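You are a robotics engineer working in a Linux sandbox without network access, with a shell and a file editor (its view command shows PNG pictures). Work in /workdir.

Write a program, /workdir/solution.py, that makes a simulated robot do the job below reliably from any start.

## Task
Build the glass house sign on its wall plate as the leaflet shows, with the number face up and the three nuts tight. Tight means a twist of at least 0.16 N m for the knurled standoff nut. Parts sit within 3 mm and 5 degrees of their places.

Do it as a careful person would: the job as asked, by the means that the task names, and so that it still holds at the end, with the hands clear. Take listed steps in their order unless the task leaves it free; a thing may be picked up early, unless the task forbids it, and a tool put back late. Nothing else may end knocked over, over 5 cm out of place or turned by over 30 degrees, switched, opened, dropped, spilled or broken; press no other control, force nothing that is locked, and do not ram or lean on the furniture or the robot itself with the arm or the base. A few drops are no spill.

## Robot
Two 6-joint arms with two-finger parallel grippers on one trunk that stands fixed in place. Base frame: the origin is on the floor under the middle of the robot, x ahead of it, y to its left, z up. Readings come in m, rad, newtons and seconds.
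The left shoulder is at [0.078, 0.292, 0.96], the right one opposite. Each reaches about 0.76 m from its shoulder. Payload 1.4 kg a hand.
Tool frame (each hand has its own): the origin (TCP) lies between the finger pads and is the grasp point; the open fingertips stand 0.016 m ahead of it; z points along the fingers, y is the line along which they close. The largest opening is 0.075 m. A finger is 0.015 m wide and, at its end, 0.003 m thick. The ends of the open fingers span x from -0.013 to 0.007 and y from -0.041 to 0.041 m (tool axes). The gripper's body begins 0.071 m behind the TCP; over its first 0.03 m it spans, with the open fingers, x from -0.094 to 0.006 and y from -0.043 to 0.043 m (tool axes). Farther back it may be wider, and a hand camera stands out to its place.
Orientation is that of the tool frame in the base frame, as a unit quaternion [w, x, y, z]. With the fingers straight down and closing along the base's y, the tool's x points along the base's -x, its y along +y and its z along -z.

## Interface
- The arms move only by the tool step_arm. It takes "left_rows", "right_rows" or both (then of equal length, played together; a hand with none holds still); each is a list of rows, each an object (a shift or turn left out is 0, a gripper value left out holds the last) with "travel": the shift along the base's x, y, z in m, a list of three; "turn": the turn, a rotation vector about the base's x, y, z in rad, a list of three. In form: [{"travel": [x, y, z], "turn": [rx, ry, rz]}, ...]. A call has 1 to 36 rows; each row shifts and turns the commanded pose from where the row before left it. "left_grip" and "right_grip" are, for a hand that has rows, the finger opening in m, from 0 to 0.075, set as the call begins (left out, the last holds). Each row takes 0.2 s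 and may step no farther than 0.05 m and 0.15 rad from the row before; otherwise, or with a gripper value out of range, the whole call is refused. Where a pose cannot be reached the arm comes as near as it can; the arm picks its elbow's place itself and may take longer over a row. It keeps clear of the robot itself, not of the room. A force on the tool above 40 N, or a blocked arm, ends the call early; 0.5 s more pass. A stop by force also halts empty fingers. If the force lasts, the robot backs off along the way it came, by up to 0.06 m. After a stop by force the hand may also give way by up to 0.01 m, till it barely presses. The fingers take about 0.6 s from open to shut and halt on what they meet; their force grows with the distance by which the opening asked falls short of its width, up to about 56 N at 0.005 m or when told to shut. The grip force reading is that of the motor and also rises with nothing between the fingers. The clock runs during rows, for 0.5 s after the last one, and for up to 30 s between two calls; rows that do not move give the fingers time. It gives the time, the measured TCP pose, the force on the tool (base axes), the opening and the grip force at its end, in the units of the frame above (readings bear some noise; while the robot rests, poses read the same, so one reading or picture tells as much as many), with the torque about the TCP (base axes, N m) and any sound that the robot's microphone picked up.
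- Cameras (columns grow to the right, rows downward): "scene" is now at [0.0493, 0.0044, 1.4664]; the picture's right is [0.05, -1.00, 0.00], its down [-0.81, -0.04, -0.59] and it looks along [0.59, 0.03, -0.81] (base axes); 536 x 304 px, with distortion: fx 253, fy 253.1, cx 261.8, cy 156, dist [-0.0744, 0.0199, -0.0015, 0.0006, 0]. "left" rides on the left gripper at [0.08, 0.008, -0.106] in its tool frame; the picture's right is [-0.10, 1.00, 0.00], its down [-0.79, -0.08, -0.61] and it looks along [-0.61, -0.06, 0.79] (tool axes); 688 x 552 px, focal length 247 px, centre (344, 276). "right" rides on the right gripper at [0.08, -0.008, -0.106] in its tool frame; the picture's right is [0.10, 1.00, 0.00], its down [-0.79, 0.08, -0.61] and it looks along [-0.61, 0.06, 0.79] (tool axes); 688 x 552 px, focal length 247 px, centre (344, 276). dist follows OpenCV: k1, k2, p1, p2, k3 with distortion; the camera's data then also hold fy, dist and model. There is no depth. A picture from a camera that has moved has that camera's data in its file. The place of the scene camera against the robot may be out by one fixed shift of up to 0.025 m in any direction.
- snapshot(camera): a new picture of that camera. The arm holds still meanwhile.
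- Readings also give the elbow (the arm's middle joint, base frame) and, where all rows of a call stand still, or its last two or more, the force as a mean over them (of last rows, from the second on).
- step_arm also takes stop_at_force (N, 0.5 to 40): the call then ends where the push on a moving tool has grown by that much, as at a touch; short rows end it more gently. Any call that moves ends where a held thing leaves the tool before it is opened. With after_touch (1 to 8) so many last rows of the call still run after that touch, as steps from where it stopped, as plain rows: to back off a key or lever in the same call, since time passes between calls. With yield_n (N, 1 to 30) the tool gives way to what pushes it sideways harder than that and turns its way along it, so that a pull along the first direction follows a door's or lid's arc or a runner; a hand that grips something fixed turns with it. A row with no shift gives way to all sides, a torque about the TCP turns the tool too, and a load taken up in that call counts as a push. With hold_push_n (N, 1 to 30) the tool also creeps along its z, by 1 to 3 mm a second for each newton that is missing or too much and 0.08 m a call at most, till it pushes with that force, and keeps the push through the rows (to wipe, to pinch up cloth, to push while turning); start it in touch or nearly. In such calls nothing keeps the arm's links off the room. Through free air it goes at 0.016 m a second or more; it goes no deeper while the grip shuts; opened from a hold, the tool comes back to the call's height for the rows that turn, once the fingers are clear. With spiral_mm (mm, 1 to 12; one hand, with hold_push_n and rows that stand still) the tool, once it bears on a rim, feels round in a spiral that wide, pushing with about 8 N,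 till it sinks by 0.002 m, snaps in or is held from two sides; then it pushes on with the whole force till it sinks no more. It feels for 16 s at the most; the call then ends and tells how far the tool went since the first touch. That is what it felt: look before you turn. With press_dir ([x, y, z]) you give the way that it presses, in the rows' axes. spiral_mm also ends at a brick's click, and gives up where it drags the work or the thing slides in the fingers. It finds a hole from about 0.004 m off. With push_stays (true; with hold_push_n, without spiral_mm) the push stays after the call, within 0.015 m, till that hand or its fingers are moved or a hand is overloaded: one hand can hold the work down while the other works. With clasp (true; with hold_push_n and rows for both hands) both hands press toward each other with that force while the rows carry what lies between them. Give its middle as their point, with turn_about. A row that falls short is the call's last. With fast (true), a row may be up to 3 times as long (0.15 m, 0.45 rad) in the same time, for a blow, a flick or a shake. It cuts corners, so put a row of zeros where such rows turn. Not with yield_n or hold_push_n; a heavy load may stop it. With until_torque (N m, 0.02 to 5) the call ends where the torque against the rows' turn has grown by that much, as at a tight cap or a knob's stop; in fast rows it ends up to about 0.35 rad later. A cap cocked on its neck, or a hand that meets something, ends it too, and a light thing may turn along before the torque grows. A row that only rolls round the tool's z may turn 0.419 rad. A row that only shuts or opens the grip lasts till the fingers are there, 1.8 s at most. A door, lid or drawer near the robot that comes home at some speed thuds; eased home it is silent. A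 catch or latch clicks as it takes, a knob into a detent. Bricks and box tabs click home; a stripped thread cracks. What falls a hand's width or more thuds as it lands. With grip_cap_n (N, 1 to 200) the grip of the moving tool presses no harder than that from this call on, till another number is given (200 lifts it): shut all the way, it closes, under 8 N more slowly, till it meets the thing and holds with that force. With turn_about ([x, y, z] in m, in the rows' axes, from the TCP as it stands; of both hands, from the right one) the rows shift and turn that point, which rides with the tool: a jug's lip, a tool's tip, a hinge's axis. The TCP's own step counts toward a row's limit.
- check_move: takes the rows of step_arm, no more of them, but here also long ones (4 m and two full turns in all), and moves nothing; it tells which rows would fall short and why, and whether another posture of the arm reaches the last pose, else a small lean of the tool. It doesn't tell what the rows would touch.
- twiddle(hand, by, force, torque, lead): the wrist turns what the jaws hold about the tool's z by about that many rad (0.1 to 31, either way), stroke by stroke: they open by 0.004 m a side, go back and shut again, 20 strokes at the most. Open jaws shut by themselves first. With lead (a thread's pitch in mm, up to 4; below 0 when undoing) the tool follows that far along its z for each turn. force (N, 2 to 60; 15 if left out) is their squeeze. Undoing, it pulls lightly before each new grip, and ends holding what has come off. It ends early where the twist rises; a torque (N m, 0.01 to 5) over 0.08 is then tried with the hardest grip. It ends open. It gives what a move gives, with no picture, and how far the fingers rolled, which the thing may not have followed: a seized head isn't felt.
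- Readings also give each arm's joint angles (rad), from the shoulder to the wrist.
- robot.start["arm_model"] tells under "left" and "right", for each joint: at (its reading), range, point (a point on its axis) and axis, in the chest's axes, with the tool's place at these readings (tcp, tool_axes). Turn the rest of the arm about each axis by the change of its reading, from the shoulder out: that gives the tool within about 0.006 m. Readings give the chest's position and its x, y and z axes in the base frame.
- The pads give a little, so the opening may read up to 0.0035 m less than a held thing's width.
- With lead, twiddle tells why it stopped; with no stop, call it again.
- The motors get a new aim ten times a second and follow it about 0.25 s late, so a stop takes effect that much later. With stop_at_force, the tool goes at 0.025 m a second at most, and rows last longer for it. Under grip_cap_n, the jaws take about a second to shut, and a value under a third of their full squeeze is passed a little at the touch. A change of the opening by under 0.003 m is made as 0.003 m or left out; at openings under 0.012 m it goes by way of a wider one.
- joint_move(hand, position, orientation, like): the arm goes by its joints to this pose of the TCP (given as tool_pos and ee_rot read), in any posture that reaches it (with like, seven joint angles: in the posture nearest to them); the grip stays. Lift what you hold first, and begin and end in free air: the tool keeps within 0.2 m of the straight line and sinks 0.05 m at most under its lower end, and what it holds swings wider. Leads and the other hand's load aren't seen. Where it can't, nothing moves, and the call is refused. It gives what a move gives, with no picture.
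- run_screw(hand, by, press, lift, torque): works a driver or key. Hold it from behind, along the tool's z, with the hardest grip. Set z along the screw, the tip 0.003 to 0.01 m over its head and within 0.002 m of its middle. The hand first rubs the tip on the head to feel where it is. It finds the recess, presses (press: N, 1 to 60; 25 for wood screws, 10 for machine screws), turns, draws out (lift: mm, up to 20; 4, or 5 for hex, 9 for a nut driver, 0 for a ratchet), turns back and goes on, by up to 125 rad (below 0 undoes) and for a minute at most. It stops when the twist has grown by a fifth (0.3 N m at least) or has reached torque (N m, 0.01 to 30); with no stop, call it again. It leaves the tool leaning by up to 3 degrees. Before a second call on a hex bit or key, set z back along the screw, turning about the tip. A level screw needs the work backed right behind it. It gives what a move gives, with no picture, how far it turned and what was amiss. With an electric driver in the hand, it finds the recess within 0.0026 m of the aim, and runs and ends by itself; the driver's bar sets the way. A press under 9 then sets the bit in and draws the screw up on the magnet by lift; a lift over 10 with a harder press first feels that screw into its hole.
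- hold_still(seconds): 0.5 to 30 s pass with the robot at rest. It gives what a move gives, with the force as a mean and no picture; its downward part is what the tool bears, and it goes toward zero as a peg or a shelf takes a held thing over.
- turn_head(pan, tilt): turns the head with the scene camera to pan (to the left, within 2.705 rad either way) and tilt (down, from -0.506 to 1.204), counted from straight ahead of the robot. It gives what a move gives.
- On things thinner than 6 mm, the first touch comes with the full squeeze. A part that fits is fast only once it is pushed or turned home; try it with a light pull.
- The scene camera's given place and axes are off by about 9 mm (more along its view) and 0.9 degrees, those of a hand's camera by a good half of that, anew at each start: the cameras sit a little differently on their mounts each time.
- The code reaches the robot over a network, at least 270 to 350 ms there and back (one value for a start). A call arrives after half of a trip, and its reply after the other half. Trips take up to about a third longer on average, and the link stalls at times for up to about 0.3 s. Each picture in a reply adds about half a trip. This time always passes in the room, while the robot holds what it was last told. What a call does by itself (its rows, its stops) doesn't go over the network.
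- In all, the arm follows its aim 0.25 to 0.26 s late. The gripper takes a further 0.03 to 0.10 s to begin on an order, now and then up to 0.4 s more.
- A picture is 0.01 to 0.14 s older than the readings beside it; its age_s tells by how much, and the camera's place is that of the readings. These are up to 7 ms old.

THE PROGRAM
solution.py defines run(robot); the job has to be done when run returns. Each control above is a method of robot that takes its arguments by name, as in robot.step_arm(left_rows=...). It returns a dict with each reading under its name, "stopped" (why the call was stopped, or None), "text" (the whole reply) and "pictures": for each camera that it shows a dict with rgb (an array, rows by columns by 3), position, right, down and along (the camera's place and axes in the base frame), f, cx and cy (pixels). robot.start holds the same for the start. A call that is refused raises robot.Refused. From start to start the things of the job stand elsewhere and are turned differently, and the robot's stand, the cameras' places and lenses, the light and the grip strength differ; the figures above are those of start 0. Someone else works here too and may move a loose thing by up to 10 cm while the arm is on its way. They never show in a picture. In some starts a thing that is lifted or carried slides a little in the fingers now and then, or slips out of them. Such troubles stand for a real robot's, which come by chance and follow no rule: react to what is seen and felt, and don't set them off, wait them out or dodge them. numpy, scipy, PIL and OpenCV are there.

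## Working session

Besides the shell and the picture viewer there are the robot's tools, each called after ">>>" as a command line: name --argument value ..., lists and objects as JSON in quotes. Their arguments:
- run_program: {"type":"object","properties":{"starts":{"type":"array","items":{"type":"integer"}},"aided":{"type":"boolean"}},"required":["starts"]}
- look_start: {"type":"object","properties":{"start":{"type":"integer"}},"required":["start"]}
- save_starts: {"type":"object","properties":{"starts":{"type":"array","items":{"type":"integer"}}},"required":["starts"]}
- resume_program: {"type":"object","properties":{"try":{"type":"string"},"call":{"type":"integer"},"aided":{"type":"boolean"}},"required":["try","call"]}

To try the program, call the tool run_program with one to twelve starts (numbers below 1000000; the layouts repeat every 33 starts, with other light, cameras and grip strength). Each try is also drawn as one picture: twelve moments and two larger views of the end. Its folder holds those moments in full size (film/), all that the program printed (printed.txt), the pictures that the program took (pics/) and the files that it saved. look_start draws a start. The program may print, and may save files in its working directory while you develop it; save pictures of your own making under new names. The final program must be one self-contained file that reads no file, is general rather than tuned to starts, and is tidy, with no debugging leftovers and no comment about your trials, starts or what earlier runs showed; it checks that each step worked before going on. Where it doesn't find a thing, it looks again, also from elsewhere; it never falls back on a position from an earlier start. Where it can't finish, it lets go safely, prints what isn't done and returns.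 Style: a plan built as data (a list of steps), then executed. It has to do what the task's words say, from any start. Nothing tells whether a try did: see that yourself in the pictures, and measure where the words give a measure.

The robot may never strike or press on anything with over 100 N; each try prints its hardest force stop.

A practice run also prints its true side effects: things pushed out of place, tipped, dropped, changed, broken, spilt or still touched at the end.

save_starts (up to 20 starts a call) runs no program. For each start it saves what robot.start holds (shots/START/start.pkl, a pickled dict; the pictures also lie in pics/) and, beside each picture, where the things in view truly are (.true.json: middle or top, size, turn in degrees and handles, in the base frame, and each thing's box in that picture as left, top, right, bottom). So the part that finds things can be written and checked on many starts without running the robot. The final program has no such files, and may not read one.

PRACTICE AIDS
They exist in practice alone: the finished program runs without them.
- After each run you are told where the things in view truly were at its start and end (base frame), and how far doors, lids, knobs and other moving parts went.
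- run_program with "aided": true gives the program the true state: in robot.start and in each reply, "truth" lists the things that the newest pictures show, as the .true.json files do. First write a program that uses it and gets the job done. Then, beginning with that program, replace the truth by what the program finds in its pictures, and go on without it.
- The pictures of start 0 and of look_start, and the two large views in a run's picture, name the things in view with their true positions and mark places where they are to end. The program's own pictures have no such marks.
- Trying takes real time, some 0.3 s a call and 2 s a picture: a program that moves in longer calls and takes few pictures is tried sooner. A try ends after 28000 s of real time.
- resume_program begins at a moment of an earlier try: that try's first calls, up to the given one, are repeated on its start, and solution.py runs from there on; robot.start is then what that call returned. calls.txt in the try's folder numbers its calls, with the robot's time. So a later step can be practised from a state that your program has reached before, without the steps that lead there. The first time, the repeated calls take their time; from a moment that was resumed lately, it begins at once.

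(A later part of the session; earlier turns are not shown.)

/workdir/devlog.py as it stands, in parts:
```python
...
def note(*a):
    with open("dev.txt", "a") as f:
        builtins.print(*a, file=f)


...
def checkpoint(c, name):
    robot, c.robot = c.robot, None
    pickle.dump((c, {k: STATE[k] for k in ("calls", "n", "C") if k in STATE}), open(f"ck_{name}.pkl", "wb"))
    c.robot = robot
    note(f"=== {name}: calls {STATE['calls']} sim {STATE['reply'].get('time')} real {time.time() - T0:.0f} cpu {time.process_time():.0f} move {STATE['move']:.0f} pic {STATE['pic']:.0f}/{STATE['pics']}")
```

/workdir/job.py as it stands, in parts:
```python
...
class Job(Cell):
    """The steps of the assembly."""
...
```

```bash
cd /workdir && cat job.py; cat devlog.py
```

```text
from cell import *

# How high over a part's origin the fingers' lowest corner takes it, and how far its foot reaches under that origin.
GRIP_HEIGHT = {"long": 0.013, "short": 0.006, "bush": -0.0005, "nut": 0.006}
FOOT = {"long": 0, "short": 0, "bush": SHANK, "nut": 0, "green": 0, "clear": 0}
# Heights at which a part may be let go on its stud, the best first.
RELEASE = {"long": (0.063, 0.073, 0.088), "short": (0.094, 0.104), "bush": (0.115,), "nut": (0.1205,)}
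WIDE = 0.04
DISC_GAP = 0.02


class Job(Cell):
    """The steps of the assembly."""

    def park(self, arm):
        return Pose([0.33, 0.37 * arm.sign, self.board.pose.p[2] + 0.24], facing(0, 35))

    def stud(self, i, height):
        return self.plate.world()(STUDS[i] + height * Z)

    def calibrate(self):
        """Finds where each hand camera sits on its gripper, from the outline of the fingers against the wall."""
        self.travel({arm: Pose([0.48, 0.3 * arm.sign, 1.05], facing(0, 80)) for arm in self.arms})
        views = {arm: [] for arm in self.arms}
        for opening in (OPEN, 0.045, 0.018):
            if opening < OPEN:
                self.play({arm: [arm.aim] for arm in self.arms}, {arm: opening for arm in self.arms}, wait=2)
            for arm in self.arms:
                fingers = Body("fingers", Pose(), arm.tool, finger_marks(arm.opening))
                views[arm].append(View(self.picture(arm.side), arm.camera, [fingers]))
        for arm in self.arms:
            nominal = arm.camera.pose
            fit(views[arm], {arm.camera: (nominal, spread(4, 0.01))}, (16, 12, 8, 5, 4))
            fit(views[arm], {arm.camera: (nominal, spread(2, 0.2))}, (3, 2, 2, 1.5))
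            note("mount", arm.side, fmt(arm.camera.pose.minus(nominal)), round(agreement(views[arm]), 2))  # DEV

    def find_board(self):
        """Finds the board in the head camera's picture."""
        picture = Picture(self.robot.start["pictures"]["scene"])
        view = View(picture, Body("head", picture.given), self.things())
        found = []
        for x, y in product((0.45, 0.57, 0.69), (-0.12, 0, 0.12)):
            self.board.pose = Pose([x, y, MAT_TOP])
            scan([view], self.board, lattice((slide(X), 0.06, 0.006), (slide(Y), 0.06, 0.006), (slide(Z), 0.03, 0.015),
                                             (turn(Z), 0.02, 0.02)), spacing=7)
            fit([view], {self.board: (self.board.pose, spread(15, 1.5))}, (4, 3, 2))
            found.append((agreement([view]) or 0, self.board.pose))
        share, pose = max(found, key=lambda item: item[0])
        self.board.pose = Pose([*pose.p[:2], MAT_TOP], rot(rotvec(pose.R) * Z))
        note("board", pose.p, np.degrees(rotvec(pose.R)), sorted(round(f[0], 2) for f in found))  # DEV

    def survey(self):
        """Looks over the board with both hands from two places, which shows the arms' errors and where the parts are."""
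        for back, aside, pitch in ((0.2, 0.18, 35), (0.06, 0.13, 55)):
            self.travel({arm: apex_at(self.board.pose([-back, aside * arm.sign, 0.19]), facing(-15 * arm.sign, pitch)) for arm in self.arms},
                        {arm: OPEN for arm in self.arms})
            self.look(self.arms, tag="survey")

    def watch_pose(self, worker, poses, target, height):
        """A pose from which the other hand's camera sees the target from the side while the worker is at these poses."""
        arm = self.other(worker)
        ahead = np.degrees(np.arctan2(*(target - (poses[0] @ worker.camera.pose).p)[1::-1]))
        choices = [(abs(angle - 85) / 25 + (distance - 0.22) / 0.05 + abs(skew) / 25 + (pitch - 45) / 30, angle, distance, skew, pitch)
                   for angle in (115, 100, 85, 70, 55, 40) for distance in (0.22, 0.25, 0.29, 0.34)
                   for skew in (-15, 0, 15, 30) for pitch in (45, 55, 65)]
        for _, angle, distance, skew, pitch in sorted(choices):
            way = ahead - arm.sign * angle
            R = facing(way + arm.sign * skew, pitch)
            eye = target - distance * rot(np.radians(way) * Z) @ X + (height + 0.0015 * (45 - pitch) * (height < 0.08)) * Z
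            pose = Pose(eye - R @ arm.camera.pose.p, R)
            sight = (pose @ arm.camera.pose).inv()(target)
            if (-0.75 < sight[1] / sight[2] < -0.1 and min(self.apart({arm: pose, worker: p}) for p in poses) > 0.03
                    and arm.room([pose]) > 0.06 and self.clearance(arm, pose, OPEN) > 0.015):
                note("  watch", arm.side, angle, distance, skew, pitch)  # DEV
                return pose
        raise Trouble(f"the {arm.side} hand finds no place to watch from")

    def best_yaw(self, arm, points, pitch, opening, skip, spare):
        """The yaw nearest to the arm's own way at which the fingers get to all these points with room to spare."""
        for aside in (0, 10, -10, 20, -20, 30, -30, 45, -45):
            yaw = arm.bearing(points[0]) - arm.sign * aside
            poses = [apex_at(point, facing(yaw, pitch)) for point in points]
            if arm.room(poses, spare) > spare and self.clearance(arm, poses[-1], opening, skip) > 0.004:
                return yaw
        return None

    def plan_grasp(self, part, stud):
        """Chooses the hand, its lean, its yaw at the part and at the stud, and the height at which it lets go."""
        kind = part.name
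        source = part.world().p + GRIP_HEIGHT[kind] * Z
        choices = [(pitch + 100 * np.linalg.norm((source - arm.pivots[0])[:2]) + 1000 * release, arm.side, pitch, release)
                   for arm in self.arms for pitch in (45, 50, 54, 57, 60, 62) for release in RELEASE[kind]]
        for spare in (0.07, 0.02, -0.05):
            for _, side, pitch, release in sorted(choices):
                arm = self.arms[side == "right"]
                at_stud = [self.stud(stud, height + GRIP_HEIGHT[kind]) for height in (STUD_TOP + 0.02, release)]
                take = self.best_yaw(arm, [source + 0.05 * Z, source], pitch, WIDE, [part], 0.05)
                put = None if take is None else self.best_yaw(arm, at_stud, pitch, 0.032, [part], spare)
                if put is not None:
                    return arm, pitch, take, put, release
        raise Trouble(f"no hand can take the {kind} to its stud")

    def pick(self, arm, part, R):
        """Takes a small part."""
        kind, other = part.name, self.other(arm)
        near = {part: [lattice((slide(X), 0.012, 0.001), (slide(Y), 0.012, 0.001))]}
        self.travel({arm: apex_at(part.world()([-0.01, 0, 0.06]), R), other: self.park(other)}, {arm: WIDE})
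        for height in (GRIP_HEIGHT[kind] + 0.006, None):
            if (agreement(self.look([arm], near if height else None, tag="hover" if height else "grasp"), [part]) or 0) < 0.5:
                raise Trouble(f"the {kind} is not where it was")
            if height:
                way = [apex_at(part.world().p + h * Z, R) for h in (0.04, 0.02, height)]
                self.move(arm, way, gain=0.7)
        goal = apex_at(part.world().p + GRIP_HEIGHT[kind] * Z, R)
        self.settle(arm, goal, np.array([0.0015, 0.0015, 0.001 if kind == "bush" else 0.0017]))
        self.grip(arm, 0, wait=4, grip_cap_n=12)
        note("  grasp miss", fmt(arm.tool.pose(APEX) - goal(APEX)), truth(self, part), "opening", arm.opening, STATE["reply"][arm.side + "_gripper_force"])  # DEV
        part.hand_over(arm.tool, spread([1, 0.3, 1], [0.4, 1.5, 0.4]))
        part.pose.p[1] = 0
        part.shapes = part_shapes(kind, ANY)
        self.check_hold(arm, part)

    def check_hold(self, arm, part):
        width = HEIGHT[part.name] if part.name in POSTS else 2 * RADIUS[part.name]
        if not -0.0036 < arm.opening - width < 0.002:
            raise Trouble(f"the {part.name} is not in the fingers")

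    def watch(self, arm, part, wide=False, tag=""):
        """Looks with both hands at a held part, which may have slid in the fingers."""
        self.check_hold(arm, part)
        x, y, z = arm.tool.pose.R.T
        if part.name in POSTS:
            moves = [lattice((slide(x), 0.015, 0.0015), (slide(z), 0.015, 0.0015), (turn(x), 0.04, 0.02), (turn(z), 0.04, 0.02)),
                     lattice((turn(y), 0.2, 0.01))]
            drift = spread([0.7, 0.2, 0.7], [0.4, 0.7, 0.4])
        else:
            moves = [lattice((slide(x), 0.008, 0.001), (slide(z), 0.008, 0.001), (turn(y), 0.28, 0.07))]
            drift = spread([0.4, 0.05, 0.4], [0.1, 1, 0.1])
        part.doubt = part.doubt + drift
        return self.look([arm, self.other(arm)], {part: moves}, tag=tag)

    def feed(self, arm, part, over, holes, sunk):
        """Steers a held part down over the studs' tips with a light touch, till it has sunk so far over them.

        over gives the tool's pose for a height of the part; holes are pairs of a point on the part and its stud."""
        top, pressed = STUD_TOP + FOOT[part.name], 0.0
        for tries in range(16):
            views = self.watch(arm, part, tag="feed")
            place = self.plate.world().inv() @ part.world()
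            misses = np.array([place(point) - STUDS[stud] - top * Z for point, stud in holes])
            off, above = np.linalg.norm(misses[:, :2], axis=1).max(), misses[:, 2].min()
            note("  feed", *map(fmt, misses), "pressed %.1f" % (pressed * 1e3), "seen %.2f" % (agreement(views, [part]) or 0), truth(self, part))  # DEV
            if misses[:, 2].max() < -sunk and off < 0.004:
                return True
            move = over(place.p[2]).minus(arm.tool.pose) * np.repeat([0.85, 0.6], 3)
            if pressed > 0.0075 or (above < 0.001 and off > 0.004):
                return False
            if pressed > 0.0015 and above < 0.001:
                drop = 0.0008
                move = np.r_[move[:2] + 0.0007 * rot(2.4 * tries * Z)[:2, 0], 0, 0, 0, move[5]]
            elif off < (0.001 if len(holes) == 1 else 0.0014) or tries > 6:
                drop = max(above, 0) + sunk + 0.001
            else:
                drop = min(above - 0.003, 0.003) if above > 0.001 else -0.003
            before = part.world().p[2]
            if not self.nudge(arm, move - slide(drop * Z), touching=above - drop < 0.001):
                return False
            pressed = max(0.0, pressed + drop - (before - part.world().p[2])) if above - drop < 0.001 else 0.0
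        return False

    def thread(self, arm, part, over, holes, sunk):
        """Gets a held part over the studs' tips, lifting it to begin again where it stays on top of them."""
        top = STUD_TOP + FOOT[part.name]
        self.watch(arm, part, tag="over")
        for attempt in range(4):
            self.move(arm, straight(arm.tool.pose, over(top + 0.006)), gain=0 if attempt else 0.7)
            if self.feed(arm, part, over, holes, sunk):
                return
            self.move(arm, straight(arm.tool.pose, shifted(arm.tool.pose, 0.015 * Z)), gain=0.7)
            self.plate.doubt = self.plate.doubt + resting(0.5, 0.5)
            self.watch(arm, part, tag="again")
        raise Trouble(f"the {part.name} doesn't go over the stud")

    def slip_on(self, kind, stud):
        """Puts a barrel, a bush or a nut on a stud."""
        part = min((p for p in self.parts if p.name == kind and p.parent is self.board), key=lambda p: abs(p.pose.p[1]))
        arm, pitch, take, put, release = self.plan_grasp(part, stud)
        note("plan", kind, stud, arm.side, pitch, round(take), round(put), release)  # DEV
        other, R = self.other(arm), facing(put, pitch)
        self.pick(arm, part, facing(take, pitch))

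        def over(height):
            upright = rot(np.cross(R @ part.pose.R[:, 2], Z)) @ R
            return arm.eased(Pose(self.stud(stud, height) - upright @ part.pose.p, upright), self.stud(stud, height))

        top = STUD_TOP + FOOT[kind]
        watch = self.watch_pose(arm, [over(top + 0.02), over(top - 0.02)], self.stud(stud, STUD_TOP), 0.045)
        self.travel({arm: over(top + 0.018), other: watch}, {other: OPEN})
        self.thread(arm, part, over, [(0 * X, stud)], 0.0014 if kind == "nut" else 0.0025)
        if kind == "nut":
            self.move(arm, self.swing(arm.tool.pose, stud, -20))
        else:
            self.move(arm, straight(arm.tool.pose, over(release), 0.008))
            note("  low", fmt(self.plate.world().inv()(part.world().p) - STUDS[stud]))  # DEV
        part.hand_over(self.plate, resting(0.6))
        part.pose, part.stud = Pose(STUDS[stud] + (STUD_TOP - 0.0025 if kind == "nut" else SEAT[kind]) * Z), stud
        self.move(arm, straight(arm.tool.pose, shifted(arm.tool.pose, 0.025 * Z)), grip=0.032, pause=3)
        self.plate.doubt = self.plate.doubt + resting(0.5, 0.5)
        part.doubt = part.doubt + spread([0, 0, 1], 0)
        views = self.look([arm, other], {part: [lattice((slide(Z), 0.006, 0.001))]}, tag="done")
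        note("  done", fmt(part.pose.p - STUDS[stud]), agreement(views, [part]), truth(self, part), truth(self, self.plate), fmt(self.plate.pose.minus(Pose())))  # DEV
        if kind != "nut":
            if abs(part.pose.p[2] - SEAT[kind]) > 0.002 or (agreement(views, [part]) or 0) < 0.4:
                raise Trouble(f"the {kind} is not seated")
            part.pose.p[2], part.doubt = SEAT[kind], resting(0.5)

    def swing(self, pose, stud, angle):
        """Tool poses on the way round a stud."""
        axis, n = self.stud(stud, STUD_TOP), int(abs(angle) / 7.5) + 1
        return [Pose(axis, rot(np.radians(angle) * (i + 1) / n * Z)) @ Pose(-axis) @ pose for i in range(n)]

    def plan_disc(self, disc):
        """Chooses a hand and a hold on the disc's rim that serve both at the post and over the studs.

        Returns the hand, and the tool's pose in the disc's frame on the rim and just outside it."""
        kind = disc.name
        source, goal = disc.world(), self.plate.world() @ Pose(SEAT[kind] * Z)
        choices = []
        for arm in self.arms:
            own = (arm.bearing(source.p) + arm.bearing(goal.p)) / 2
            cross = source.p[1] * arm.sign < self.board.pose.p[1] * arm.sign
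            choices += [(abs(yaw - own) / 30 + abs(aside) / 25 + 2 * cross, arm.side, yaw, aside, roll)
                        for yaw in range(-80, 81, 5) for aside in (0, 20, -20, 40, -40, 60, -60, 80, -80, 100, -100) for roll in (-90, 90)]
        best, most = None, -0.1
        for _, side, yaw, aside, roll in sorted(choices):
            arm, R = self.arms[side == "right"], facing(yaw, 90, roll)
            inward = rot(np.radians(yaw + aside) * Z) @ X
            hold = Pose(HEIGHT[kind] / 2 * Z - (RADIUS[kind] - 0.014) * inward - R @ [-0.003, 0, 0.008], R)
            clear = shifted(hold, -0.036 * inward)
            room = arm.room([goal @ hold, goal @ clear, shifted(goal @ hold, 0.06 * Z), source @ clear, source @ hold], most)
            if (room > most and self.clearance(arm, goal @ hold, 0.016, [disc]) > 0.004
                    and self.clearance(arm, source @ hold, DISC_GAP, [disc]) > 0.005
                    and self.clearance(arm, source @ clear, DISC_GAP) > 0.005):
                best, most = (arm, hold, clear), room + 0.01
                chosen = (side, yaw, aside, roll, round(room, 2))  # DEV
                if room > 0.07:
                    break
        if best is None:
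            raise Trouble(f"no hand can take the {kind} disc to the studs")
        note("plan", kind, *chosen)  # DEV
        return best

    def lay_disc(self, kind):
        """Takes a disc by its rim and lowers it over the three studs."""
        disc = next(p for p in self.parts if p.name == kind)
        arm, hold, clear = self.plan_disc(disc)
        other = self.other(arm)

        def report(what):  # DEV
            note("  " + what, fmt((self.plate.world().inv() @ disc.world()).minus(Pose())), truth(self, disc), "bias", np.degrees(arm.bias).round(2), "tau", (arm.sag(arm.q) - arm.bias) * STIFFNESS, "plate", fmt(self.plate.pose.minus(Pose())))  # DEV

        def over(height):
            place = self.plate.world() @ Pose(height * Z)
            return arm.eased(place @ disc.pose.inv(), place.p)

        self.travel({arm: shifted(disc.world() @ clear, 0.04 * Z), other: self.park(other)}, {arm: DISC_GAP})
        self.look([arm], tag="disc hover")
        self.move(arm, straight(arm.tool.pose, disc.world() @ clear), gain=0.7)
        self.look([arm], tag="disc near")
        self.settle(arm, disc.world() @ clear, 0.0025)
        self.move(arm, straight(arm.tool.pose, disc.world() @ hold), gain=0.5)
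        self.look([arm], tag="disc at")
        self.settle(arm, disc.world() @ hold, np.array([0.002, 0.002, 0.001]))
        report("at")  # DEV
        self.grip(arm, 0, wait=3, grip_cap_n=200)
        disc.hand_over(arm.tool, spread([1, 0.7, 1], [1.5, 0.7, 1.5]))
        self.check_hold(arm, disc)
        arm.load = (WEIGHT[kind], disc.pose.p)
        self.move(arm, straight(arm.tool.pose, arm.eased(shifted(arm.tool.pose, 0.04 * Z), disc.world().p)), gain=0.9, wait=1)
        self.look([arm], tag="disc up")
        report("up")  # DEV
        watch = self.watch_pose(arm, [over(STUD_TOP + 0.03), over(SEAT[kind])], self.plate.world()(STUD_TOP * Z), 0.12)
        self.travel({arm: over(STUD_TOP + 0.03), other: watch}, {other: OPEN}, pace=0.025)
        report("over")  # DEV
        self.thread(arm, disc, over, [(s, i) for i, s in enumerate(STUDS)], 0.003)
        self.move(arm, straight(arm.tool.pose, over(SEAT[kind] + 0.006), 0.006))
        for _ in range(7):
            self.watch(arm, disc, tag="disc low")
            report("low")  # DEV
            place = self.plate.world().inv() @ disc.world()
            misses = place(STUDS) - STUDS - SEAT[kind] * Z
            off = np.linalg.norm(misses[:, :2], axis=1).max()
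            if off < (0.0007 if kind == "clear" else 0.0012) and misses[:, 2].min() < 0.002:
                break
            self.nudge(arm, over(max(place.p[2] - 0.003, SEAT[kind] + 0.0012)).minus(arm.tool.pose) * np.repeat([0.8, 0.5], 3))
        arm.load = (0.0, disc.pose.p)
        self.move(arm, [over(SEAT[kind] + 0.001)], pace=0.005)
        self.watch(arm, disc, tag="disc down")
        report("down")  # DEV
        away = arm.tool.pose.R @ hold.R.T @ (clear.p - hold.p)
        level = arm.tool.pose
        disc.hand_over(self.plate, resting(1, 1))
        disc.pose = Pose([*disc.pose.p[:2], SEAT[kind]], rot(rotvec(disc.pose.R) * Z))
        self.grip(arm, 0.017)
        note("  sprang", fmt(arm.tool.pose.minus(level)))  # DEV
        self.settle(arm, level, np.array([0.004, 0.004, 0.002]))
        self.move(arm, straight(arm.tool.pose, shifted(level, away), 0.006), gain=0.5)
        note("  out", fmt(arm.tool.pose.minus(shifted(level, away))))  # DEV
        views = self.look([arm, other], {disc: [lattice((slide(X), 0.004, 0.001), (slide(Y), 0.004, 0.001), (turn(Z), 0.06, 0.02))]}, tag="disc done")
        report("done")  # DEV
        if (agreement(views, [disc]) or 0) < 0.4:
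            raise Trouble(f"the {kind} disc is not seated")
import pickle, time, builtins, os
import numpy as np
np.set_printoptions(linewidth=200, suppress=True, precision=4, legacy="1.25")
T0 = time.time()
os.getcwd() == "/workdir" or os.makedirs("log", exist_ok=True)
STATE = dict(calls=0, move=0.0, pic=0.0, pics=0, n=0, recent=[], reply={}, truth=None)


def note(*a):
    with open("dev.txt", "a") as f:
        builtins.print(*a, file=f)


def fmt(d):
    d = np.asarray(d)
    return "[" + " ".join("%.1f" % v for v in d[:3] * 1e3) + (" ; " + " ".join("%.1f" % v for v in np.degrees(d[3:])) if len(d) > 3 else "") + "]"


class Spy:
    def __init__(self, robot):
        self.robot, self.start, self.Refused = robot, robot.start, robot.Refused
        for t in robot.start.get("truth") or []:
            if "board" in t["name"]:
                STATE["C"] = np.array([t["centre"][0] + 0.02, t["centre"][1], 0.76])

    def __getattr__(self, name):
        def call(**k):
            t = time.time()
            STATE["calls"] += 1
            r = getattr(self.robot, name)(**k)
            if r.get("truth"):
                STATE["truth"] = r["truth"]
            if name == "snapshot":
                STATE["pic"] += time.time() - t
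                STATE["pics"] += 1
                STATE["recent"] = STATE["recent"][-3:] + [(k["camera"], r["pictures"][k["camera"]])]
            else:
                STATE["move"] += time.time() - t
                STATE["reply"] = {a: b for a, b in r.items() if a not in ("pictures", "truth")}
                odd = [l for l in r["text"].split("\n") if ("reach" in l or "sound" in l or "stop" in l or "heard" in l or "left the" in l) and "so far" not in l]
                if odd:
                    note("   !!", r["time"], odd)
            return r
        return call


def state(c):
    B = c.bodies() + [a.camera for a in c.arms]
    return [(b.name, b.pose.p, b.pose.R, B.index(b.parent) if b.parent else None) for b in B], [a.opening for a in c.arms]


def record(c, kind, tag, n, views=None, priors=None, seek=None):
    if kind == "state":
        STATE["before"] = state(c)
        return
    STATE["n"] += 1
    B = c.bodies()
    pickle.dump(dict(tag=tag, before=STATE["before"], state=state(c), pics=STATE["recent"][-n:], truth=STATE["truth"], reply=STATE["reply"],
                     priors={B.index(b): (p.p, p.R, cov) for b, (p, cov) in priors.items() if b in B}), open("log/%03d.pkl" % STATE["n"], "wb"))
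    from vis import agreement, Pose
    out = []
    for k, b in enumerate(B):
        if b in priors and (b.name in ("left", "right") or b in (seek or ())):
            was = Pose(*STATE["before"][0][k][1:3])
            tool = b.name in ("left", "right")
            out.append(f"| {b.name} {fmt(b.pose.minus(was))} " + "/".join("%.2f" % (agreement([v], None if tool else [b]) or -1) for v in views if not tool or v.camera.parent is b))
    note("look#%d" % STATE["n"], tag, *out)


NAMES = {"long": "long", "short": "short", "bush": "bush", "nut": "nut", "green": "green", "clear": "clear", "plate": "plate"}


def truth(c, body):
    """True place relative to the true board, mm."""
    if not STATE["truth"] or STATE.get("C") is None:
        return ""
    p = c.board.pose.inv()(body.world().p)
    T = [t for t in STATE["truth"] if NAMES[body.name] in t["name"]]
    if not T:
        return ""
    t = min(T, key=lambda t: np.linalg.norm(t["centre"] - STATE["C"] - p))
    return f"true {np.round((t['centre'] - STATE['C']) * 1e3).astype(int)} y{t['yaw']:.0f} t{t['tilt']}"


def checkpoint(c, name):
    robot, c.robot = c.robot, None
    pickle.dump((c, {k: STATE[k] for k in ("calls", "n", "C") if k in STATE}), open(f"ck_{name}.pkl", "wb"))
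    c.robot = robot
    note(f"=== {name}: calls {STATE['calls']} sim {STATE['reply'].get('time')} real {time.time() - T0:.0f} cpu {time.process_time():.0f} move {STATE['move']:.0f} pic {STATE['pic']:.0f}/{STATE['pics']}")
```

```bash
cd /workdir && cp solution.py old/x4_solution.py && cat > solution.py <<'EOF'
import os
os.environ["OMP_NUM_THREADS"] = "1"
import sys, traceback, pickle
sys.path.insert(0, "/workdir")
from job import *

PLAN = ([("find_board",), ("calibrate",), ("survey",)] + [("slip_on", "long", i) for i in range(3)] + [("lay_disc", "green")]
        + [("slip_on", "short", i) for i in range(3)] + [("lay_disc", "clear")] + [("slip_on", "bush", i) for i in range(3)])


def run(robot):
    c = Job(Spy(robot))
    try:
        for n, (name, *args) in enumerate(PLAN):
            note("##", n, name, *args)
            getattr(c, name)(*args)
            checkpoint(c, "%02d" % n)
    except Exception:
        note(traceback.format_exc())
EOF
cat replay.py; cat old/solution*.py 2>/dev/null | head -50; ls old
```

```text
from arm import *
from show import sheet
import pickle,glob,sys
from m0 import draw
def load(run,n): return pickle.load(open(f'/workdir/runs/{run}/log/{int(n):03d}.pkl','rb'))
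def build(state):
    S,ops=state; B=[]
    for name,p,R,par in S:
        sh=board_shapes() if name=='board' else plate_shapes() if name=='plate' else part_shapes(name,ANY if par is not None and par>0 and name not in POSTS else LIGHT) if name in RADIUS else gripper_shapes(round(ops[name=='right'],3),0.0012) if name!='camera' else []
        B.append(Body(name,Pose(p,R),None,sh))
    for b,s in zip(B,S): b.parent=None if s[3] is None else B[s[3]]
    return B
def views(e,which='state'):
    B=build(e[which]); V=[]
    for cam,p in e['pics']:
        v=View(Picture(p),B[-2+(cam=='right')],B[:-2]); v.search(2); v.tag=f"{cam[0]} {e['tag']}"; V.append(v)
    return B,V
def label(im,t):
    im=np.ascontiguousarray(im); cv2.putText(im,t,(3,14),0,0.5,(0,0,255),1); return im
if __name__=='__main__':
    # run cols scale half centre(hand letter, p plate or f full) overlay looks
    run,cols,scale,half,who,over=sys.argv[1:7]; ims=[]
    for n in sys.argv[7:]:
        only=n[-1] if n[-1] in 'lr' else None; n=n.rstrip('lr')
        B,V=views(load(run,n))
        for v in V:
            if only and v.tag[0]!=only: continue
            if over=='0': v.edges=v.edges[:1]; v.owner=v.owner[:1]; v.weight=v.weight[:1]; v.found=v.found[:1]; v.normal=v.normal[:1]
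            c=None if who=='f' else ((B[1].world()([0,0,0.1]) if who=='p' else B[-4+(who=='r')].world()([0.006,0,0.016])-0.012*Z),int(half))
            ims.append(label(draw(v,int(scale),crop=c),n+' '+v.tag))
    sheet(ims,int(cols))
arm.py
cell.py
dev.py
devlog.py
f0.py
f1.py
feas2.py
job.py
k1.py
kin.py
kit.py
m1.py
q2.py
replay.py
s1.py
s2.py
s3.py
s4.py
s5.py
s6.py
s7.py
t1.py
vis.py
vis_old.py
ws.py
ws2.py
x2.py
x3.py
x4.py
x4_solution.py
```

>>> run_program --starts '[0,1,3,7]' --aided true

```text
start 0: the program ran to its end; ended at 265 s after 211 calls; force stops 0; side effects: none; picture: runs/015_start0/film.png
truly, at the start (base frame, m): green drilled disc middle [0.62, 0.235, 0.822], turned -90.0 degrees; clear number disc middle [0.62, -0.235, 0.822], turned -90.0 degrees; long standoff barrel middle [0.47, 0.206, 0.774], turned 0.0 degrees; short standoff barrel middle [0.47, 0.05, 0.768], turned 0.0 degrees; white nylon bush middle [0.47, -0.05, 0.772], turned 0.0 degrees; long standoff barrel middle [0.47, 0.258, 0.774], turned 0.0 degrees; short standoff barrel middle [0.47, 0.102, 0.768], turned 0.0 degrees; white nylon bush middle [0.47, -0.102, 0.772], turned 0.0 degrees; long standoff barrel middle [0.47, 0.31, 0.774], turned 0.0 degrees; short standoff barrel middle [0.47, 0.154, 0.768], turned 0.0 degrees; white nylon bush middle [0.47, -0.154, 0.772], turned 0.0 degrees; knurled standoff nut middle [0.47, -0.206, 0.767], turned 0.0 degrees; knurled standoff nut middle [0.47, -0.258, 0.767], turned 0.0 degrees; knurled standoff nut middle [0.47, -0.31, 0.767], turned 0.0 degrees; steel wall plate middle [0.612, 0.0, 0.847], turned -90.0 degrees; sign work board middle [0.58, 0.0, 0.78], turned -90.0 degrees
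truly, at the end (base frame, m): green drilled disc middle [0.599, -0.001, 0.846], turned -91.0 degrees; clear number disc middle [0.62, -0.235, 0.822], turned -90.0 degrees; short standoff barrel middle [0.649, 0.0, 0.857], turned 7.0 degrees; white nylon bush middle [0.47, -0.05, 0.772], turned 0.0 degrees; long standoff barrel middle [0.575, 0.043, 0.83], turned -23.0 degrees; short standoff barrel middle [0.431, 0.06, 0.769], turned -37.0 degrees; white nylon bush middle [0.47, -0.102, 0.772], turned 0.0 degrees; long standoff barrel middle [0.574, -0.043, 0.83], turned -37.0 degrees; short standoff barrel middle [0.47, 0.154, 0.768], turned 0.0 degrees; white nylon bush middle [0.47, -0.154, 0.772], turned 0.0 degrees; knurled standoff nut middle [0.47, -0.206, 0.767], turned 0.0 degrees; knurled standoff nut middle [0.47, -0.258, 0.767], turned 0.0 degrees; knurled standoff nut middle [0.47, -0.31, 0.767], turned 0.0 degrees; steel wall plate middle [0.612, 0.0, 0.847], turned -90.0 degrees; sign work board middle [0.58, 0.0, 0.78], turned -90.0 degrees; house sign leaflet middle [0.912, 0.041, 0.873], turned -95.0 degrees

start 1: the program ran to its end; ended at 512 s after 414 calls; force stops 0; side effects: sign bush1 is still touched; picture: runs/015_start1/film.png
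truly, at the start (base frame, m): green drilled disc middle [0.52, 0.235, 0.822], turned -90.0 degrees; clear number disc middle [0.52, -0.235, 0.822], turned -90.0 degrees; long standoff barrel middle [0.37, 0.206, 0.774], turned 0.0 degrees; short standoff barrel middle [0.37, 0.05, 0.768], turned 0.0 degrees; white nylon bush middle [0.37, -0.05, 0.772], turned 0.0 degrees; long standoff barrel middle [0.37, 0.258, 0.774], turned 0.0 degrees; short standoff barrel middle [0.37, 0.102, 0.768], turned 0.0 degrees; white nylon bush middle [0.37, -0.102, 0.772], turned 0.0 degrees; long standoff barrel middle [0.37, 0.31, 0.774], turned 0.0 degrees; short standoff barrel middle [0.37, 0.154, 0.768], turned 0.0 degrees; white nylon bush middle [0.37, -0.154, 0.772], turned 0.0 degrees; knurled standoff nut middle [0.37, -0.206, 0.767], turned 0.0 degrees; knurled standoff nut middle [0.37, -0.258, 0.767], turned 0.0 degrees; knurled standoff nut middle [0.37, -0.31, 0.767], turned 0.0 degrees; steel wall plate middle [0.512, 0.0, 0.847], turned -90.0 degrees; sign work board middle [0.48, 0.0, 0.78], turned -90.0 degrees
truly, at the end (base frame, m): green drilled disc middle [0.502, 0.002, 0.846], turned -90.0 degrees; clear number disc middle [0.5, 0.0, 0.867], turned -89.0 degrees; short standoff barrel middle [0.55, 0.0, 0.857], turned 6.0 degrees; white nylon bush middle [0.554, 0.002, 0.901], turned -7.0 degrees; long standoff barrel middle [0.475, 0.043, 0.83], turned -24.0 degrees; short standoff barrel middle [0.475, 0.043, 0.857], turned 1.0 degrees; white nylon bush middle [0.37, -0.102, 0.772], turned 0.0 degrees; short standoff barrel middle [0.475, -0.043, 0.857], turned -12.0 degrees; white nylon bush middle [0.37, -0.154, 0.772], turned 0.0 degrees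; knurled standoff nut middle [0.37, -0.206, 0.767], turned 0.0 degrees; knurled standoff nut middle [0.37, -0.258, 0.767], turned 0.0 degrees; knurled standoff nut middle [0.37, -0.31, 0.767], turned 0.0 degrees; steel wall plate middle [0.513, 0.0, 0.847], turned -90.0 degrees; sign work board middle [0.48, 0.0, 0.78], turned -90.0 degrees; house sign leaflet middle [0.778, 0.006, 0.873], turned -92.0 degrees

start 3: the program ran to its end; ended at 319 s after 250 calls; force stops 0; side effects: sign short3 is still touched; picture: runs/015_start3/film.png
truly, at the start (base frame, m): green drilled disc middle [0.62, 0.135, 0.822], turned -90.0 degrees; clear number disc middle [0.62, -0.335, 0.822], turned -90.0 degrees; long standoff barrel middle [0.47, 0.106, 0.774], turned 0.0 degrees; short standoff barrel middle [0.47, -0.05, 0.768], turned 0.0 degrees; white nylon bush middle [0.47, -0.15, 0.772], turned 0.0 degrees; long standoff barrel middle [0.47, 0.158, 0.774], turned 0.0 degrees; short standoff barrel middle [0.47, 0.002, 0.768], turned 0.0 degrees; white nylon bush middle [0.47, -0.202, 0.772], turned 0.0 degrees; long standoff barrel middle [0.47, 0.21, 0.774], turned 0.0 degrees; short standoff barrel middle [0.47, 0.054, 0.768], turned 0.0 degrees; white nylon bush middle [0.47, -0.254, 0.772], turned 0.0 degrees; knurled standoff nut middle [0.47, -0.306, 0.767], turned 0.0 degrees; knurled standoff nut middle [0.47, -0.358, 0.767], turned 0.0 degrees; knurled standoff nut middle [0.47, -0.41, 0.767], turned 0.0 degrees
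truly, at the end (base frame, m): green drilled disc middle [0.599, -0.1, 0.846], turned -90.0 degrees; clear number disc middle [0.62, -0.335, 0.822], turned -90.0 degrees; long standoff barrel middle [0.651, -0.1, 0.83], turned -22.0 degrees; short standoff barrel middle [0.65, -0.1, 0.857], turned -13.0 degrees; white nylon bush middle [0.47, -0.15, 0.772], turned 0.0 degrees; long standoff barrel middle [0.574, -0.056, 0.83], turned -18.0 degrees; short standoff barrel middle [0.575, -0.056, 0.857], turned 2.0 degrees; white nylon bush middle [0.47, -0.202, 0.772], turned 0.0 degrees; long standoff barrel middle [0.575, -0.143, 0.83], turned -30.0 degrees; short standoff barrel middle [0.575, -0.144, 0.894], turned -10.0 degrees; white nylon bush middle [0.47, -0.254, 0.772], turned 0.0 degrees; knurled standoff nut middle [0.47, -0.306, 0.767], turned 0.0 degrees; knurled standoff nut middle [0.47, -0.358, 0.767], turned 0.0 degrees; knurled standoff nut middle [0.47, -0.41, 0.767], turned 0.0 degrees; steel wall plate middle [0.612, -0.1, 0.847], turned -90.0 degrees; sign work board middle [0.58, -0.1, 0.78], turned -90.0 degrees

start 7: the program ran to its end; ended at 269 s after 205 calls; force stops 0; side effects: none; picture: runs/015_start7/film.png
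truly, at the start (base frame, m): green drilled disc middle [0.57, 0.285, 0.822], turned -90.0 degrees; clear number disc middle [0.57, -0.185, 0.822], turned -90.0 degrees; long standoff barrel middle [0.42, 0.256, 0.774], turned 0.0 degrees; short standoff barrel middle [0.42, 0.1, 0.768], turned 0.0 degrees; white nylon bush middle [0.42, 0.0, 0.772], turned 0.0 degrees; long standoff barrel middle [0.42, 0.308, 0.774], turned 0.0 degrees; short standoff barrel middle [0.42, 0.152, 0.768], turned 0.0 degrees; white nylon bush middle [0.42, -0.052, 0.772], turned 0.0 degrees; long standoff barrel middle [0.42, 0.36, 0.774], turned 0.0 degrees; short standoff barrel middle [0.42, 0.204, 0.768], turned 0.0 degrees; white nylon bush middle [0.42, -0.104, 0.772], turned 0.0 degrees; knurled standoff nut middle [0.42, -0.156, 0.767], turned 0.0 degrees; knurled standoff nut middle [0.42, -0.208, 0.767], turned 0.0 degrees; knurled standoff nut middle [0.42, -0.26, 0.767], turned 0.0 degrees; steel wall plate middle [0.562, 0.05, 0.847], turned -90.0 degrees; sign work board middle [0.53, 0.05, 0.78], turned -90.0 degrees
truly, at the end (base frame, m): green drilled disc middle [0.55, 0.05, 0.846], turned -91.0 degrees; clear number disc middle [0.57, -0.185, 0.822], turned -90.0 degrees; short standoff barrel middle [0.6, 0.051, 0.857], turned 3.0 degrees; white nylon bush middle [0.42, 0.0, 0.772], turned 0.0 degrees; long standoff barrel middle [0.525, 0.094, 0.83], turned -26.0 degrees; short standoff barrel middle [0.525, 0.093, 0.857], turned -1.0 degrees; white nylon bush middle [0.42, -0.052, 0.772], turned 0.0 degrees; long standoff barrel middle [0.525, 0.007, 0.83], turned -42.0 degrees; short standoff barrel middle [0.467, 0.242, 0.768], turned -3.0 degrees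; white nylon bush middle [0.42, -0.104, 0.772], turned 0.0 degrees; knurled standoff nut middle [0.42, -0.156, 0.767], turned 0.0 degrees; knurled standoff nut middle [0.42, -0.208, 0.767], turned 0.0 degrees; knurled standoff nut middle [0.42, -0.26, 0.767], turned 0.0 degrees; steel wall plate middle [0.563, 0.05, 0.847], turned -90.0 degrees; sign work board middle [0.53, 0.05, 0.78], turned -90.0 degrees; house sign leaflet middle [0.843, 0.112, 0.873], turned -82.0 degrees
```

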